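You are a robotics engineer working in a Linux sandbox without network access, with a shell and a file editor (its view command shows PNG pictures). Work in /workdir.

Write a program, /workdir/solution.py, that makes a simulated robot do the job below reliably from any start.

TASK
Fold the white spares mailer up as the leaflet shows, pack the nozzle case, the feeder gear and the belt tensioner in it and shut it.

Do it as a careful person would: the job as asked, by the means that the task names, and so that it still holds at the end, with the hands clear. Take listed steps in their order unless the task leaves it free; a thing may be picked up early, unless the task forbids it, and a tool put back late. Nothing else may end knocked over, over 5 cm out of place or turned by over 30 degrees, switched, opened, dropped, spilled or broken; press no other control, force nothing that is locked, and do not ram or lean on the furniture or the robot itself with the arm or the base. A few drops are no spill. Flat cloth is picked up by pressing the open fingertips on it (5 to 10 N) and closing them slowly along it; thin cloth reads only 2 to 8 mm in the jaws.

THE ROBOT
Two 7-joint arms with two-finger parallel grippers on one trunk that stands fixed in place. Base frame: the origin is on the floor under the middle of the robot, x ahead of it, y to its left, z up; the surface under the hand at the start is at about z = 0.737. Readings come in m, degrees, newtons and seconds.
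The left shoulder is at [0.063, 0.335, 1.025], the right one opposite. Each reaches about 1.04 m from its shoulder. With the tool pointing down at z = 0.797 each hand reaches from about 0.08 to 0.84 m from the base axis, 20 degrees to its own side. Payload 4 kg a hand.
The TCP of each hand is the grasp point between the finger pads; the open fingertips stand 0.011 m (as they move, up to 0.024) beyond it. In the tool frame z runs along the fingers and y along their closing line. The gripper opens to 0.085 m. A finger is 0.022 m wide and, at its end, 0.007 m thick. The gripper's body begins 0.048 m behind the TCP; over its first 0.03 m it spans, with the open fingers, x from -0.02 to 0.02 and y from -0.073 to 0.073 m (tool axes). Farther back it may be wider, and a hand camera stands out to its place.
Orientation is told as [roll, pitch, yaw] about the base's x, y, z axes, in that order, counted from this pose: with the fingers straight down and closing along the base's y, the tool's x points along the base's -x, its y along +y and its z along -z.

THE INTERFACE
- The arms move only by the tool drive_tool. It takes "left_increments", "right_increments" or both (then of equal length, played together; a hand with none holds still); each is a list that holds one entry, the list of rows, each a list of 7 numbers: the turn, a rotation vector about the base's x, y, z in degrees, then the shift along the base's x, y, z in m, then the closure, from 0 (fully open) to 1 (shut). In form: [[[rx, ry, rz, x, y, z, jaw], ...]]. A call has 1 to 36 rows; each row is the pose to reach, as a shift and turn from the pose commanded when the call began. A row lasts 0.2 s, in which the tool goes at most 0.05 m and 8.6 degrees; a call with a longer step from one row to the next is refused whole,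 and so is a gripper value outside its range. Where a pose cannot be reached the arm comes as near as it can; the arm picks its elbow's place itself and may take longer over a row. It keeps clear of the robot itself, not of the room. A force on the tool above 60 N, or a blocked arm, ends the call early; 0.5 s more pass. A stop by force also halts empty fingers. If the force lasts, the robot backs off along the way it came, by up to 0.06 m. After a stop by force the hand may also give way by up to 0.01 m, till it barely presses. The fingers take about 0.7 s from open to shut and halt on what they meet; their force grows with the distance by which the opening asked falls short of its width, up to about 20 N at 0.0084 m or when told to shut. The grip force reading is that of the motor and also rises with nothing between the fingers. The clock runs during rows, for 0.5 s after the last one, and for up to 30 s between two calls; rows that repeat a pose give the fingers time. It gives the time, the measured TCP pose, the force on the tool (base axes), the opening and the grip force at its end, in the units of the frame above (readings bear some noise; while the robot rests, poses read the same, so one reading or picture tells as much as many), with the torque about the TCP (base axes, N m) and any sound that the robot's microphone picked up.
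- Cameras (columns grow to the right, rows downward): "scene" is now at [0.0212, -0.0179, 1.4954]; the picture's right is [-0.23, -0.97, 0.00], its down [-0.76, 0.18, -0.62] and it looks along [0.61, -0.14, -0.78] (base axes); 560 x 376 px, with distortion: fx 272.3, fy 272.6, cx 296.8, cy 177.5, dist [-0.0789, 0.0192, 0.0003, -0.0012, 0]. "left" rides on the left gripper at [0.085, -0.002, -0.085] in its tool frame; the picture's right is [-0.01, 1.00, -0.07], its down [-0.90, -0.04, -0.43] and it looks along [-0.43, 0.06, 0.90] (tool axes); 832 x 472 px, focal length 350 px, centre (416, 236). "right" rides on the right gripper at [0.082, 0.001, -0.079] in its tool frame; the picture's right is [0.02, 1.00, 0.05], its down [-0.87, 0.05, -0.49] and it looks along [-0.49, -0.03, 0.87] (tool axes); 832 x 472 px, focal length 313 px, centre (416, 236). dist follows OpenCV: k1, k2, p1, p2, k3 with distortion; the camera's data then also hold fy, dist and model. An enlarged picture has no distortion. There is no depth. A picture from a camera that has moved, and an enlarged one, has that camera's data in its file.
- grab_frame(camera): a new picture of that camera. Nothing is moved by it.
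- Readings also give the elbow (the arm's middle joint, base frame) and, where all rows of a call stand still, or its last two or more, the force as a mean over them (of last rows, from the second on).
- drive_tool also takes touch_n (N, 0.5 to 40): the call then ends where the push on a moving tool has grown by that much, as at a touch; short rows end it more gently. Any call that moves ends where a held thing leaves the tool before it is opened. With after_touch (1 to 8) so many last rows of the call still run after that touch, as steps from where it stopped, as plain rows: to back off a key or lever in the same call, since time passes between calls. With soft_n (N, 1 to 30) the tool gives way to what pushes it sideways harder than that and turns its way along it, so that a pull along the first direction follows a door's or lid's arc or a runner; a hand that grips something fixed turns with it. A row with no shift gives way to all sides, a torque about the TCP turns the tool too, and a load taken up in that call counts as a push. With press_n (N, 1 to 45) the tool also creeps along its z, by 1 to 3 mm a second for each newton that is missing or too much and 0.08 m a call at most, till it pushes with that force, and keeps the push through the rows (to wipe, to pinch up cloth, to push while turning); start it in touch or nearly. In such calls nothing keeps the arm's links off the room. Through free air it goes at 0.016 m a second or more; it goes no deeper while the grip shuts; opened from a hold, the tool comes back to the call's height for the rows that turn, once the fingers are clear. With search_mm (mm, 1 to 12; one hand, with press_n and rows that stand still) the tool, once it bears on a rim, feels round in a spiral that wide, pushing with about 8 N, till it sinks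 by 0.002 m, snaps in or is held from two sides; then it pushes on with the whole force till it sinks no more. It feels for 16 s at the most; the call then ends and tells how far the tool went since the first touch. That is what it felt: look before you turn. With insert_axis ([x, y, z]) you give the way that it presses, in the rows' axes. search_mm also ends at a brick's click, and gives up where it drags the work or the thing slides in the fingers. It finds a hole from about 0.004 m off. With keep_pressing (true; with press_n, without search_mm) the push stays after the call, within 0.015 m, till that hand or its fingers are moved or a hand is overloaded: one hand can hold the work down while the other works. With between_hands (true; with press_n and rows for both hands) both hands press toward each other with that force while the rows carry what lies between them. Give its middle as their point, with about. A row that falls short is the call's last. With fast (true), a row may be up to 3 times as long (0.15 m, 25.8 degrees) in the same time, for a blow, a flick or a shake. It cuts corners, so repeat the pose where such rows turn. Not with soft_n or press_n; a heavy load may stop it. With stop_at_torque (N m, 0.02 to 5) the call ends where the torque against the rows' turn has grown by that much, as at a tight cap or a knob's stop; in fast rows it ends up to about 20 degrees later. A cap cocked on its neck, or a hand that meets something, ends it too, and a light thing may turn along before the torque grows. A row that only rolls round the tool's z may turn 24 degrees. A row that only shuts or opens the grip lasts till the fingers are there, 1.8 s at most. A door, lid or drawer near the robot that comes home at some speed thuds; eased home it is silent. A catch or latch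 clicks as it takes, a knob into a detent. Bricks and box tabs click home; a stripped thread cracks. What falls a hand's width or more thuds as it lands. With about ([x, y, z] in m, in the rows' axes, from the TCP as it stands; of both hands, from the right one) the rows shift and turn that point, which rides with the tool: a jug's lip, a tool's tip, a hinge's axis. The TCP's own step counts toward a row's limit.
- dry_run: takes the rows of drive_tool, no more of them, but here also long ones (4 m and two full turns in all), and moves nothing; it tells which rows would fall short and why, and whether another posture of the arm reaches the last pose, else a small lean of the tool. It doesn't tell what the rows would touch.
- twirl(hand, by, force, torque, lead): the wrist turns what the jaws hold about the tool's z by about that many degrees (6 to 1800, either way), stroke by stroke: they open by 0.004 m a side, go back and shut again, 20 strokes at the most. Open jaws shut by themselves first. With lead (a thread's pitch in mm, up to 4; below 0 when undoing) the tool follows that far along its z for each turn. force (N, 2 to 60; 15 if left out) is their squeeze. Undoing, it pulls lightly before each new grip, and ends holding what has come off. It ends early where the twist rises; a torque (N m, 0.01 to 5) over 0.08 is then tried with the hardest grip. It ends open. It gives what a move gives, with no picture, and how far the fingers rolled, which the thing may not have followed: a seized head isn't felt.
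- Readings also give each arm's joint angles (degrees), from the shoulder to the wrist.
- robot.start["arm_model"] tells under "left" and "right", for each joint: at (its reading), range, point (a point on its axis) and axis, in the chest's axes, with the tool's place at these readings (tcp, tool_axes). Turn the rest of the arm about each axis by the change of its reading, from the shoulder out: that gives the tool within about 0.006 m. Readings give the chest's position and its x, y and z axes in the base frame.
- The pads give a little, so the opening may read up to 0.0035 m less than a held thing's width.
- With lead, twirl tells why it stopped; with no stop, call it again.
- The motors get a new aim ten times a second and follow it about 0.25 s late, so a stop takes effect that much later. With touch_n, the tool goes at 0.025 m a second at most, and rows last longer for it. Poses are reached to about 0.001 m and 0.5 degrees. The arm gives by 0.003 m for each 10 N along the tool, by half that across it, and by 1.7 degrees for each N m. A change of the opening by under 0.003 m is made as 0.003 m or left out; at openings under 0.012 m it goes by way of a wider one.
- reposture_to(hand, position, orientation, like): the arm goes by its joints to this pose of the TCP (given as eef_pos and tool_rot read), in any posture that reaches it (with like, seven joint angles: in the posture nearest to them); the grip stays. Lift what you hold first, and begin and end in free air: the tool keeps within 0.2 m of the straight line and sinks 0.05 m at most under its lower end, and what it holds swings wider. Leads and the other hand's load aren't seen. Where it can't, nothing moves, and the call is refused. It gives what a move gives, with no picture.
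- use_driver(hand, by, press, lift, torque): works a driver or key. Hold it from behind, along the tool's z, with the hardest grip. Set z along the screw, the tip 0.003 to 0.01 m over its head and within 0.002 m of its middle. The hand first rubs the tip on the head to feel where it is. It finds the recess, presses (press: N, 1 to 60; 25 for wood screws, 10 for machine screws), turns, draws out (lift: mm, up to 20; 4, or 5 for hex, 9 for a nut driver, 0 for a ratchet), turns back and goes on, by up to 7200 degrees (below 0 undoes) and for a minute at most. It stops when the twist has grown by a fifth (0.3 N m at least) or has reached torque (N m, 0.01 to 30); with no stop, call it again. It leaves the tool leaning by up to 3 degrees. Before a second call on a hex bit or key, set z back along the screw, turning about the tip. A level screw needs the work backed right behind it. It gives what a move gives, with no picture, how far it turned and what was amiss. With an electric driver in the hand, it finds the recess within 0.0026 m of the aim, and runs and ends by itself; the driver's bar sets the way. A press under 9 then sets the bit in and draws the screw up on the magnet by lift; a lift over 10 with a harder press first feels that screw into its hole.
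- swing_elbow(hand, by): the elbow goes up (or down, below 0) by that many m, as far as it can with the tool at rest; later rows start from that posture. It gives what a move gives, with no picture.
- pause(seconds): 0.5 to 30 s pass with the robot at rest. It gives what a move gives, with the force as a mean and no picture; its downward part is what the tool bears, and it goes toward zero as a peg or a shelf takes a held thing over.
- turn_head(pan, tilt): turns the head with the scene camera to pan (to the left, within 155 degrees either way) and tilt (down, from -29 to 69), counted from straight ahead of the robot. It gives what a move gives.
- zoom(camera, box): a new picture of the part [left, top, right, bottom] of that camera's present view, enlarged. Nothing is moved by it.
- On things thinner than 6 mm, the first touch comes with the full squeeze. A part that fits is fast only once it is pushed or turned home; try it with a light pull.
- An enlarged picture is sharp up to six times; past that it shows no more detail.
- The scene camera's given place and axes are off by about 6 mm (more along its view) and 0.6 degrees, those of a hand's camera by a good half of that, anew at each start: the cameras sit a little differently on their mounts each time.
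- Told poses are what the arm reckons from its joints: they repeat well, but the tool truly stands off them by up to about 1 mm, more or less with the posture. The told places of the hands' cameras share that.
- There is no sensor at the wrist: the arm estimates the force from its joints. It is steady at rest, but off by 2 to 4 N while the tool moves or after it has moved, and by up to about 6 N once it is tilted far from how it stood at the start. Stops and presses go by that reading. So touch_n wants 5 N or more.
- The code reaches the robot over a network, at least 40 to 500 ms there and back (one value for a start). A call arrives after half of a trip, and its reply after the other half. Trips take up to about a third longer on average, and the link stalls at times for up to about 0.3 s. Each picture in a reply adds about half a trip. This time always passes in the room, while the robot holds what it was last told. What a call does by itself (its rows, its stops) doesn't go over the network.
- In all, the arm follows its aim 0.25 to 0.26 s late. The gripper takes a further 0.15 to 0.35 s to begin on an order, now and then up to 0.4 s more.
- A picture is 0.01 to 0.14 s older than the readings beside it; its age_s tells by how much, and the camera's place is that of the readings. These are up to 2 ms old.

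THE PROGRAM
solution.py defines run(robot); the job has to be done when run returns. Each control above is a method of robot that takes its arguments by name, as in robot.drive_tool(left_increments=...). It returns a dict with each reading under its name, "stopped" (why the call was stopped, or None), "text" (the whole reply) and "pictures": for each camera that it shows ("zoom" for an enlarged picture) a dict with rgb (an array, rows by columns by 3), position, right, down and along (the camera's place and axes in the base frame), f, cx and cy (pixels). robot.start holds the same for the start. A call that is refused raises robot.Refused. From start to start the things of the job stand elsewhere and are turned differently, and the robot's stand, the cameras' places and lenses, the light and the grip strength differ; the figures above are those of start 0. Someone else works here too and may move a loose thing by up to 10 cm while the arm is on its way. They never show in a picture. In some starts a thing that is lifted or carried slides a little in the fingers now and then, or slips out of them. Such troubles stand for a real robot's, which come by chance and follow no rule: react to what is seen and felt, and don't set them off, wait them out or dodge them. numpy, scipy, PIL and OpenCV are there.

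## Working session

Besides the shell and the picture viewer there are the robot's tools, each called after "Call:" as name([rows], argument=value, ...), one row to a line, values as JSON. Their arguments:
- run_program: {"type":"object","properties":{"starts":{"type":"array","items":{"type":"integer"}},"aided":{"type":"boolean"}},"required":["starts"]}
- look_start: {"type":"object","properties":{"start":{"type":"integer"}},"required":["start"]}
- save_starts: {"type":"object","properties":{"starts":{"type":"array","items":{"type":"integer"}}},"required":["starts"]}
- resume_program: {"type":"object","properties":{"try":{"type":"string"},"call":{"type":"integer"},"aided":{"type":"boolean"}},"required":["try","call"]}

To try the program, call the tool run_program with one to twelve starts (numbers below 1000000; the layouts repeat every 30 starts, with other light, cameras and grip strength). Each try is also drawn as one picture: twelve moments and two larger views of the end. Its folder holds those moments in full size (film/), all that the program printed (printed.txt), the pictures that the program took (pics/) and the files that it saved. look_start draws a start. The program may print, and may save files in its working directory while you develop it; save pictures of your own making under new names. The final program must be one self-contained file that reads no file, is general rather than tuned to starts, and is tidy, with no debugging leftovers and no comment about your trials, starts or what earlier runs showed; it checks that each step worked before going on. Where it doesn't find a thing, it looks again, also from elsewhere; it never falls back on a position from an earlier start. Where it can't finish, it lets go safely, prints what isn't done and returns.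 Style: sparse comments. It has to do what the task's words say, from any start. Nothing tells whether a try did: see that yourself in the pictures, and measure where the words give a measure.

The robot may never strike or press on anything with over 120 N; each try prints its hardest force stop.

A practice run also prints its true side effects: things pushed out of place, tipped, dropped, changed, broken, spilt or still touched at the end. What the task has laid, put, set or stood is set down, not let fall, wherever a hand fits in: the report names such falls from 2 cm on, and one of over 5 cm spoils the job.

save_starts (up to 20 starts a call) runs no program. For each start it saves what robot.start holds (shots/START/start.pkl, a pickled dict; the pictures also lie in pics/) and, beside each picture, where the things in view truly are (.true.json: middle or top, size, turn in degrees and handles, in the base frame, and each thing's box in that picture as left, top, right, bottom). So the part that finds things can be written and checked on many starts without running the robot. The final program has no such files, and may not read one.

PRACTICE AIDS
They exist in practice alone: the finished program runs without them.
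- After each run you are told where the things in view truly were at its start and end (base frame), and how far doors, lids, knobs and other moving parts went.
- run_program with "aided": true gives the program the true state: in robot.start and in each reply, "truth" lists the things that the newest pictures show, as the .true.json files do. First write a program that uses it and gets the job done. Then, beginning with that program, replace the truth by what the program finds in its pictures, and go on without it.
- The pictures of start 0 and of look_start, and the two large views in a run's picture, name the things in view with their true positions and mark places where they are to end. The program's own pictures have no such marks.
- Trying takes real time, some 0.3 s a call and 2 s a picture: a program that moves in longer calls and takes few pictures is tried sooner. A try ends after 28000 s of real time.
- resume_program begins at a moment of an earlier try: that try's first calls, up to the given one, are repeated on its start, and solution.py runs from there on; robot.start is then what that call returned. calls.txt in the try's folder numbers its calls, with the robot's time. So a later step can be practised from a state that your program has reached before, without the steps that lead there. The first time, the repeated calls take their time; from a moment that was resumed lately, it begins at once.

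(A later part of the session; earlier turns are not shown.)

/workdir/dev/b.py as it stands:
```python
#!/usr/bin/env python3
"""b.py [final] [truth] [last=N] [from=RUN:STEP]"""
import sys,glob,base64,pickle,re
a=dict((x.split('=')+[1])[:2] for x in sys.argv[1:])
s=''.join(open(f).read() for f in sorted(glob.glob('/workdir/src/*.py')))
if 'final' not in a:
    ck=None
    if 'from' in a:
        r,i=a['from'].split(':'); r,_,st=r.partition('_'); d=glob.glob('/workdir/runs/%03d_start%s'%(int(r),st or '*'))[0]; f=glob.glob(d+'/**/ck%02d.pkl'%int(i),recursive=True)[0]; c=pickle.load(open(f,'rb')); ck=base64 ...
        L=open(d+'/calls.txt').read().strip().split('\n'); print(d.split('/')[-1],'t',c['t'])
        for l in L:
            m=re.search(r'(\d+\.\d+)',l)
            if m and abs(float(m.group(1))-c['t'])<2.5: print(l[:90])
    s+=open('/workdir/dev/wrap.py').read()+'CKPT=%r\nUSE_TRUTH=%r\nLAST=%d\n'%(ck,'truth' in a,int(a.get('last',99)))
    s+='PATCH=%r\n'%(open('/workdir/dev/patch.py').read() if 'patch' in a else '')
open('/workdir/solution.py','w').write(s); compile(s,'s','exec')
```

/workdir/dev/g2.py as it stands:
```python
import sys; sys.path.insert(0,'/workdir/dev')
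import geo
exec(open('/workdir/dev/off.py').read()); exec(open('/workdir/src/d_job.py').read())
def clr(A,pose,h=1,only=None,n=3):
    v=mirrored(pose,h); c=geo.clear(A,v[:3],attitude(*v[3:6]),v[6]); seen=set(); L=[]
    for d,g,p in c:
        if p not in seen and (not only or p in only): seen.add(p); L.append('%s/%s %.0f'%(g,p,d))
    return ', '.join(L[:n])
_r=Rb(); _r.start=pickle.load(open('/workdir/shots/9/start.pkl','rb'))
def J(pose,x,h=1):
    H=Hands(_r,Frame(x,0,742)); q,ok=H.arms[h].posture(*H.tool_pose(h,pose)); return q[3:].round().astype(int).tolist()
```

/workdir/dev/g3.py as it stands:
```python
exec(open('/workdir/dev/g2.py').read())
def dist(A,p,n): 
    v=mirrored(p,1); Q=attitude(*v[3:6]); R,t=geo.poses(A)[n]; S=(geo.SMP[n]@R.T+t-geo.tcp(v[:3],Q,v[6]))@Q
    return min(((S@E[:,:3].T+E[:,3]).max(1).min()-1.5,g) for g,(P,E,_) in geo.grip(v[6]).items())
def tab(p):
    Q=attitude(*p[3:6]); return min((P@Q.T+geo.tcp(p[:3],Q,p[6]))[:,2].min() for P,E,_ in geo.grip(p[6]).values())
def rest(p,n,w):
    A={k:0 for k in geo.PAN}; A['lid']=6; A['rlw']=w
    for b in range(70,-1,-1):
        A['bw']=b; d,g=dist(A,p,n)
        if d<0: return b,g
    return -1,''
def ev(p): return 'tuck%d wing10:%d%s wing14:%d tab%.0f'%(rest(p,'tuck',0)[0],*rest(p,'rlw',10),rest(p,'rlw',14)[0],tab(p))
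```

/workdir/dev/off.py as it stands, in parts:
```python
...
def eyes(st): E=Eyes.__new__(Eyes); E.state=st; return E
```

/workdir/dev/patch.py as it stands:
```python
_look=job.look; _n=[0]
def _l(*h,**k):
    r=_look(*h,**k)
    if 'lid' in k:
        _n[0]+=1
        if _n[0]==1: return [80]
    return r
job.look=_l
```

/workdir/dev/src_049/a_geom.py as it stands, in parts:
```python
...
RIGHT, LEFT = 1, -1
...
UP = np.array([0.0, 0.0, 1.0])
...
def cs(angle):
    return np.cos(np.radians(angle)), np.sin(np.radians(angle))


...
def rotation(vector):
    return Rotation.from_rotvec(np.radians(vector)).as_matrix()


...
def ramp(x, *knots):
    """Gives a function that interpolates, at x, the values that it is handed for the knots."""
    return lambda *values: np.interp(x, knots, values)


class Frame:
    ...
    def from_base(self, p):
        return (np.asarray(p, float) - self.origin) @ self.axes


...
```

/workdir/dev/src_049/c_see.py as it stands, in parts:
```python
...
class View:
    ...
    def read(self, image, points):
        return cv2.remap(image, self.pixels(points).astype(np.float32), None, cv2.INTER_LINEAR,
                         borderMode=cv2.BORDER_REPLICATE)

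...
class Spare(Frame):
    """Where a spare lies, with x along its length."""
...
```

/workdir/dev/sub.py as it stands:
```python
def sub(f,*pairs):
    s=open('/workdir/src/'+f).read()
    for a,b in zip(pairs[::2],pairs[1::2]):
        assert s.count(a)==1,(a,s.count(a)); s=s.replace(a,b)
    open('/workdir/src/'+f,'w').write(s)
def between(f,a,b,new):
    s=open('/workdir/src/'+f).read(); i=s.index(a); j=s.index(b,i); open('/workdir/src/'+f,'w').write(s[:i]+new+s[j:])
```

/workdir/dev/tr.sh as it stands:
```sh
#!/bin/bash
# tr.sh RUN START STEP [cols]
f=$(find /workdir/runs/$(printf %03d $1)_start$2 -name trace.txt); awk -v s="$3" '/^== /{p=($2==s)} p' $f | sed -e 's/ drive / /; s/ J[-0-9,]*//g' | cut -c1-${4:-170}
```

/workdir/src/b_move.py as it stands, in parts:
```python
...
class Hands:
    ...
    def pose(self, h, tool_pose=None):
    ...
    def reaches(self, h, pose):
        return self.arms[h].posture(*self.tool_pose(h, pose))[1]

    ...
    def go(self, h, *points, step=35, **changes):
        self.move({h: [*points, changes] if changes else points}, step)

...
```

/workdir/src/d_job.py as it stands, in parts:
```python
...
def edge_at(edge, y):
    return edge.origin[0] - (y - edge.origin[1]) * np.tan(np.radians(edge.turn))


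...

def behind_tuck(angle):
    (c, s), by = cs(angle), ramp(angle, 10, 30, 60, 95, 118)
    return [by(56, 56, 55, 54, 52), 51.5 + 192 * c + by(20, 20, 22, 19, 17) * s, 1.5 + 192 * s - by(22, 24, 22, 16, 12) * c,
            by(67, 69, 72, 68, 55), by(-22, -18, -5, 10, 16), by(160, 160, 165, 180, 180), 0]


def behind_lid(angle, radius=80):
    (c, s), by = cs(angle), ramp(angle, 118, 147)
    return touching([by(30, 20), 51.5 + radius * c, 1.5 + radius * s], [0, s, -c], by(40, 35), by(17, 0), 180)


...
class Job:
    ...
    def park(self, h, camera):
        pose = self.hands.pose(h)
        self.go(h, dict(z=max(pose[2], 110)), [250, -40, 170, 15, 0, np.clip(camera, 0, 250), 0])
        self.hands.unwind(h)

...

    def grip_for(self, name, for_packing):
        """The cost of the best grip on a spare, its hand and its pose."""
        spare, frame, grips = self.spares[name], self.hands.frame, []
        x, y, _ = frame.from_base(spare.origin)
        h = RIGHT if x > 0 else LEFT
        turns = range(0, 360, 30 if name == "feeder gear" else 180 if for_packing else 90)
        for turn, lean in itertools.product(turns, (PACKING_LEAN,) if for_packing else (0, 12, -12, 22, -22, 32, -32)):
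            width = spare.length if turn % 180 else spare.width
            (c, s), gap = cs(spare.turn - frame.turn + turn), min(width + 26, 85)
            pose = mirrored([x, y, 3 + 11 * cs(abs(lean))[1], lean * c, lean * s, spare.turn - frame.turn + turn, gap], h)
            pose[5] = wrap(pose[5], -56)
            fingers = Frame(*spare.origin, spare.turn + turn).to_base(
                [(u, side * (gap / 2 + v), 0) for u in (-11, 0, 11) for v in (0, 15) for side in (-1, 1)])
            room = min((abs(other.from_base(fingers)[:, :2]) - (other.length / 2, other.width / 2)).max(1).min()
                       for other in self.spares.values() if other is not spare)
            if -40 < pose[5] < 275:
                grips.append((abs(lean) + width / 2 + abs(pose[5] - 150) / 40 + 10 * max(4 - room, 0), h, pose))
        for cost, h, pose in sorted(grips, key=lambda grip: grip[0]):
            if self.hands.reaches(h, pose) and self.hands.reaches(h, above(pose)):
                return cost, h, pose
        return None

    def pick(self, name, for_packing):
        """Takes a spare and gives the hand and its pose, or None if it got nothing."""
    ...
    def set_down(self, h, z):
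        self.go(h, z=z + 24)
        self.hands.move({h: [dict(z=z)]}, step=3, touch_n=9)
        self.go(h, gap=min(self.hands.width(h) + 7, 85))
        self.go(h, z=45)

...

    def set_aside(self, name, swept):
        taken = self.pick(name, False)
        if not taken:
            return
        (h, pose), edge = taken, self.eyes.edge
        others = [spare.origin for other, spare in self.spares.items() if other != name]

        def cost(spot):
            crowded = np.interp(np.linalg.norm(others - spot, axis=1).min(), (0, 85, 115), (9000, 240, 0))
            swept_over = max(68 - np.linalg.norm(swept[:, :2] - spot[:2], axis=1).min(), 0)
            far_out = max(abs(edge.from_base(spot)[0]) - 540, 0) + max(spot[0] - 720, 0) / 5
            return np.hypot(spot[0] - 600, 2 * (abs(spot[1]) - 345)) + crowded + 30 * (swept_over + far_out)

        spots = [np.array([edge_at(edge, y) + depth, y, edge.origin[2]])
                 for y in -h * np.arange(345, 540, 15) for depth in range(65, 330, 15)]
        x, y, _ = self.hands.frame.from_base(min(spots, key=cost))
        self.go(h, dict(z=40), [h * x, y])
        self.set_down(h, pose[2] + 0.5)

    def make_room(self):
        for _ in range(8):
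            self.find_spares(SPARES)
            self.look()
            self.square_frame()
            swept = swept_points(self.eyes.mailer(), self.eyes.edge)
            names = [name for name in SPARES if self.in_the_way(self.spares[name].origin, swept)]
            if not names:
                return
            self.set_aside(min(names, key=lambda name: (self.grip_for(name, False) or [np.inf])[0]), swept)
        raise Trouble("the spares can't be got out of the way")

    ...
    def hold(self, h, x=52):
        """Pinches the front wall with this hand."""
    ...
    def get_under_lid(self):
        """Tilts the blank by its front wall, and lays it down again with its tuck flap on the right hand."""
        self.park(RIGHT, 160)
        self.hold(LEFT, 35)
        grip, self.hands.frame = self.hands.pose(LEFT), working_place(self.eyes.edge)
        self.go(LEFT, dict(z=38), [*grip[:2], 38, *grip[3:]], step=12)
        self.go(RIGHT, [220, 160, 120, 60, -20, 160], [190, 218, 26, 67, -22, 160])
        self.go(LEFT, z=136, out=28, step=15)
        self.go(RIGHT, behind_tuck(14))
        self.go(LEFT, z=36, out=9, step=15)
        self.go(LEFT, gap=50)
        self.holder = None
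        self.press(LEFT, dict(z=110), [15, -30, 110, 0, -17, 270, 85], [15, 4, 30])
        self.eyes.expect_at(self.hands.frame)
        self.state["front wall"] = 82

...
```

```bash
cd /workdir && cp -r src dev/src_050 && cat > /tmp/e.py <<'E'
exec(open('dev/sub.py').read())
between('d_job.py','def behind_tuck(angle):','def behind_lid','''def behind_tuck(angle):
    (c, s), by = cs(angle), ramp(angle, 10, 30, 60, 95, 118)
    radius = by(202, 202, 192, 192, 192)
    return [by(56, 56, 55, 54, 52), 51.5 + radius * c + by(20, 20, 22, 19, 17) * s,
            1.5 + radius * s - by(22, 24, 22, 16, 12) * c,
            by(67, 69, 72, 68, 55), by(-22, -18, -5, 10, 16), by(125, 130, 165, 180, 180), 0]


''')
sub('d_job.py','''        self.park(RIGHT, 160)
        self.hold(LEFT, 35)''','''        self.park(RIGHT, 125)
        self.hold(LEFT, 35)''','[220, 160, 120, 60, -20, 160], [190, 218, 26, 67, -22, 160]','[220, 160, 120, 60, -20, 125], [190, 228, 28, 67, -22, 125]')
E
python3 /tmp/e.py; cat > /tmp/t.py <<'E'
exec(open('/workdir/dev/g3.py').read())
for a in (14,20,25,30,34,37,45,52,60):
    p=behind_tuck(a); print(a,np.round(p).astype(int).tolist(),ev(p),J(p,545),J(p,608))
for p in ([220, 160, 120, 60, -20, 125,0], [190, 228, 28, 67, -22, 125,0],[190, 218, 26, 67, -22, 160,0],[150,205,*behind_tuck(34)[2:]]):
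    print(p,tab(p),J(p,545),J(p,608))
E
python3 /tmp/t.py
```

```text
14 [56, 252, 29, 67, -21, 126, 0] tuck16 wing10:30link- wing14:29 tab11 [52, -55, 51, 87] [22, -50, 63, 70]
20 [56, 248, 49, 68, -20, 128, 0] tuck21 wing10:-1 wing14:-1 tab31 [53, -55, 53, 86] [24, -50, 64, 70]
25 [56, 243, 66, 68, -19, 129, 0] tuck26 wing10:-1 wing14:-1 tab48 [54, -55, 54, 86] [26, -50, 65, 71]
30 [56, 236, 82, 69, -18, 130, 0] tuck31 wing10:-1 wing14:-1 tab63 [56, -55, 54, 86] [29, -50, 65, 71]
34 [56, 229, 94, 69, -16, 135, 0] tuck35 wing10:-1 wing14:-1 tab75 [56, -54, 56, 89] [29, -49, 66, 74]
37 [56, 223, 103, 70, -15, 138, 0] tuck38 wing10:-1 wing14:-1 tab83 [57, -54, 57, 90] [30, -49, 67, 77]
45 [56, 206, 125, 70, -12, 148, 0] tuck45 wing10:-1 wing14:-1 tab104 [58, -53, 60, 96] [32, -49, 70, 83]
52 [55, 188, 141, 71, -8, 156, 0] tuck52 wing10:-1 wing14:-1 tab120 [60, -52, 63, 102] [35, -48, 72, 90]
60 [55, 167, 157, 72, -5, 165, 0] tuck59 wing10:-1 wing14:-1 tab135 [62, -52, 65, 109] [38, -48, 74, 97]
[220, 160, 120, 60, -20, 125, 0] 108.61254613746175 [77, -51, 56, 88] [60, -47, 61, 78]
[190, 228, 28, 67, -22, 125, 0] 10.414865600169843 [55, -50, 60, 89] [29, -48, 70, 76]
[190, 218, 26, 67, -22, 160, 0] 10.199370972744664 [58, -50, 58, 125] [34, -48, 68, 113]
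[150, 205, np.float64(94.03555090782355), np.float64(69.4), np.float64(-16.266666666666666), np.float64(134.66666666666666), 0] 74.99140672370734 [60, -51, 62, 91] [37, -48, 71, 79]
```

```bash
cd /workdir && cat > /tmp/t.py <<'E'
exec(open('/workdir/dev/g3.py').read())
def mind(p,w=0):
    A={k:0 for k in geo.PAN}; A['lid']=6; A['rlw']=w; L=[]
    for b in range(70,-1,-2):
        A['bw']=b; d,g=dist(A,p,'rlw'); L.append((round(d,1),b,g))
    return min(L)
for a in (14,20,30,37,45,60,80,95,118):
    p=behind_tuck(a); A={k:0 for k in geo.PAN}; A['lid']=6; A['bw']=a+1
    print(a,mind(p),dist(A,p,'rlw'))
for dy in (0,3,6):
  for cam in (125,115,105):
    for back in (-21,-14,-8):
      p=behind_tuck(14); p[1]+=dy; p[5]=cam; p[4]=back; print(dy,cam,back,mind(p),'tab%.0f'%tab(p),rest(p,'tuck',0),J(p,608))
E
python3 /tmp/t.py
```

```text
14 (np.float64(-5.1), 24, 'body') (np.float64(1.4055434332096883), 'link-')
20 (np.float64(0.6), 32, 'body') (np.float64(4.963141297931177), 'foll-')
30 (np.float64(6.8), 36, 'box') (np.float64(11.691377982864523), 'box')
37 (np.float64(11.8), 40, 'foll-') (np.float64(13.356316109685714), 'foll-')
45 (np.float64(13.9), 48, 'foll-') (np.float64(13.970241217573243), 'foll-')
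60 (np.float64(13.7), 60, 'foll-') (np.float64(15.1059836712427), 'foll-')
80 (np.float64(26.8), 70, 'link+') (np.float64(25.879220380653443), 'foll-')
95 (np.float64(28.8), 70, 'foll+') (np.float64(30.849847574438215), 'link+')
118 (np.float64(49.6), 70, 'link+') (np.float64(38.19950340854534), 'fing+')
0 125 -21 (np.float64(-5.0), 24, 'body') tab10 (16, 'foll-') [22, -50, 64, 69]
0 125 -14 (np.float64(4.9), 26, 'body') tab10 (15, 'foll-') [2, -48, 82, 47]
0 125 -8 (np.float64(10.8), 16, 'foll-') tab9 (15, 'foll-') [2, -48, 98, 31]
0 115 -21 (np.float64(-2.3), 28, 'body') tab4 (15, 'foll-') [22, -50, 64, 59]
0 115 -14 (np.float64(4.2), 20, 'box') tab5 (15, 'foll-') [2, -48, 82, 37]
0 115 -8 (np.float64(7.4), 22, 'box') tab5 (15, 'foll-') [2, -48, 97, 21]
0 105 -21 (np.float64(-1.5), 20, 'box') tab0 (15, 'foll-') [22, -50, 64, 49]
0 105 -14 (np.float64(2.2), 22, 'box') tab1 (14, 'foll-') [2, -48, 82, 27]
0 105 -8 (np.float64(6.1), 24, 'box') tab2 (14, 'foll-') [2, -48, 97, 11]
3 125 -21 (np.float64(-3.2), 24, 'body') tab10 (15, 'foll-') [19, -50, 65, 68]
3 125 -14 (np.float64(6.8), 26, 'body') tab10 (15, 'foll-') [2, -48, 83, 46]
3 125 -8 (np.float64(10.6), 18, 'box') tab9 (15, 'foll-') [2, -48, 99, 29]
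3 115 -21 (np.float64(-0.4), 28, 'body') tab4 (15, 'foll-') [19, -50, 65, 58]
3 115 -14 (np.float64(4.3), 20, 'box') tab5 (15, 'foll-') [2, -48, 83, 36]
3 115 -8 (np.float64(8.7), 20, 'box') tab5 (14, 'foll-') [2, -48, 99, 19]
3 105 -21 (np.float64(-2.0), 20, 'box') tab0 (14, 'foll-') [19, -50, 65, 48]
3 105 -14 (np.float64(1.7), 22, 'box') tab1 (14, 'foll-') [2, -48, 83, 26]
3 105 -8 (np.float64(8.2), 24, 'box') tab2 (14, 'foll-') [2, -48, 99, 9]
6 125 -21 (np.float64(-1.0), 24, 'body') tab10 (15, 'foll-') [16, -49, 66, 66]
6 125 -14 (np.float64(7.0), 16, 'box') tab10 (15, 'foll-') [2, -48, 84, 45]
6 125 -8 (np.float64(12.0), 18, 'box') tab9 (15, 'foll-') [2, -48, 101, 27]
6 115 -21 (np.float64(0.5), 16, 'box') tab4 (15, 'foll-') [16, -50, 66, 56]
6 115 -14 (np.float64(5.0), 18, 'box') tab5 (14, 'foll-') [2, -48, 84, 35]
6 115 -8 (np.float64(8.4), 20, 'box') tab5 (14, 'foll-') [2, -48, 101, 17]
6 105 -21 (np.float64(-2.3), 20, 'box') tab0 (14, 'foll-') [16, -50, 66, 46]
6 105 -14 (np.float64(1.9), 22, 'box') tab1 (14, 'foll-') [2, -48, 84, 25]
6 105 -8 (np.float64(9.8), 22, 'box') tab2 (13, 'foll-') [2, -48, 101, 7]
```

```bash
cd /workdir && cat > /tmp/e.py <<'E'
exec(open('dev/sub.py').read())
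sub('d_job.py','''    def grip_for(self, name, for_packing):
        """The cost of the best grip on a spare, its hand and its pose."""
        spare, frame, grips = self.spares[name], self.hands.frame, []
''','''    def grip_for(self, name, for_packing, spare=None):
        """The cost of the best grip on a spare, its hand and its pose."""
        spare, frame, grips = spare or self.spares[name], self.hands.frame, []
''','''                       for other in self.spares.values() if other is not spare)''','''                       for other in self.others(name))''',
'''    def grip_for(self''','''    def others(self, name):
        return [spare for other, spare in self.spares.items() if other != name]

    def grip_for(self''')
between('d_job.py','    def set_aside(self','    def make_room','''    def free_spot(self, h, name, swept):
        edge, others = self.eyes.edge, [spare.origin for spare in self.others(name)]

        def cost(spot):
            crowded = np.interp(np.linalg.norm(others - spot, axis=1).min(), (0, 85, 115), (9000, 240, 0))
            swept_over = max(68 - np.linalg.norm(swept[:, :2] - spot[:2], axis=1).min(), 0)
            far_out = max(abs(edge.from_base(spot)[0]) - 540, 0) + max(spot[0] - 720, 0) / 5
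            return np.hypot(spot[0] - 600, 2 * (abs(spot[1]) - 345)) + crowded + 30 * (swept_over + far_out)

        return min((np.array([edge_at(edge, y) + depth, y, edge.origin[2]])
                    for y in -h * np.arange(345, 540, 15) for depth in range(65, 330, 15)), key=cost)

    def set_aside(self, name, swept):
        """Moves a spare off the swept points, turned so that it can be gripped for packing."""
        taken = self.pick(name, False)
        if not taken:
            return
        (h, pose), spare = taken, self.spares[name]
        spot = self.free_spot(h, name, swept)
        x, y, _ = self.hands.frame.from_base(spot)
        goals = {turn: [h * x, y, 40, *rotation(UP * turn)[:2, :2] @ pose[3:5], pose[5] + turn]
                 for turn in (0, 30, -30, 60, -60, 90, -90) if -40 < pose[5] + turn < 275}

        def suits(turn):
            laid = [Spare(spot + (12, 0, 0), spare.turn + h * turn + off, spare.length, spare.width) for off in (-9, 9)]
            return self.hands.reaches(h, [*goals[turn], 0]) and all(self.grip_for(name, True, one) for one in laid)

        self.go(h, dict(z=40), goals[next(filter(suits, goals), 0)])
        self.set_down(h, pose[2] + 0.5)

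''')
E
python3 /tmp/e.py; python3 dev/b.py from=50_65:9; dev/tr.sh 50 65 9 | head -30 | cut -c1-170
```

```text
050_start65 t 536.9
243 535.4 s drive_tool
244 536.9 s drive_tool
245 538.4 s drive_tool
== 9 pack the spares
t538 let_go:1026 L 49,-55,34 w50 F1,-1,-4 | 1,-2,2 y0 t0 
t543 let_go:1027 L 251,-41,171 w0 F0,-2,-1 | 1,-2,2 y0 t0  rbe=89
t547 stand_back:831 R 450,-270,220 w0 F-2,-0,-1 L 449,-271,220 w0 F1,1,-1 | -2,-15,2 y1 t0 
  spare nozzle case scene#58 [ 717.9 -345.6] 98 61x38 err [-0.1  0.4] 0
  look t547 #26 ok 169/19 err 0.8,-0.3,0.1
t551 pick:915 R 350,166,109 w64 F-2,-1,1 | -0,-1,2 y-0 t0 
t552 pause view:577 | -0,-1,2 y-0 t0 
  spare nozzle case right#60 [ 717.1 -345.4] 98 62x42 err [-0.9  0.6] 0
t554 pick:915 R 350,165,110 w68 F-1,-1,1 | -0,-1,2 y-0 t0 
t556 pick:924 R 350,165,32 w68 F-1,1,-0 | -0,-1,2 y-0 t0 
t558 pick:925 R 350,165,3 w68 F-1,-1,1 | -0,-1,2 y-0 t0 
t560 grasp:317 R 350,165,3 w41 F-2,1,0 | -0,-1,2 y-0 t0 
t561 set_aside:960 R 350,163,40 w41 F-1,2,-2 | -0,-1,2 y-0 t0 
t562 set_down:936 R 350,162,26 w41 F-1,-1,0 | -0,-1,2 y-0 t0 
t565 set_down:937 R 349,163,3 w41 F-0,-0,1 | -0,-1,2 y-0 t0 
t566 set_down:938 R 350,163,3 w48 F-1,-1,1 | -0,-1,2 y-0 t0 
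t567 set_down:939 R 350,162,45 w48 F0,-0,-1 | -0,-1,2 y-0 t0 
t571 stand_back:831 R 449,-271,220 w0 F-1,1,-1 L 450,-269,220 w0 F2,-2,-4 | -2,-15,2 y1 t0 
  spare nozzle case scene#61 [ 715.7 -345.2] 98 62x38 err [-0.3  0.8] 0
  look t571 #27 ok 164/27 err 0.7,-0.1,-0.1
t575 pick:915 R 349,164,109 w64 F-0,1,-0 | -0,-1,2 y0 t0 
t576 pause view:577 | -0,-1,2 y0 t0 
  spare nozzle case right#63 [ 714.9 -344.7] 98 62x42 err [-1.1  1.3] 0
t578 pick:915 R 349,164,110 w68 F-1,-0,-0 | -0,-1,2 y0 t0 
t579 pick:924 R 349,164,32 w68 F0,2,0 | -0,-1,2 y0 t0 
t581 pick:925 R 349,164,2 w68 F-2,-0,1 | -0,-1,2 y0 t0 
t583 grasp:317 R 349,163,3 w41 F-0,1,-1 | -0,-1,2 y0 t0 
t585 set_aside:960 R 349,164,39 w41 F-0,0,-3 | -0,-1,2 y0 t0 
t586 set_down:936 R 349,164,27 w41 F-0,-0,0 | -0,-1,2 y0 t0 
```

```bash
cd /workdir && python3 dev/b.py
```

```text
(no output)
```

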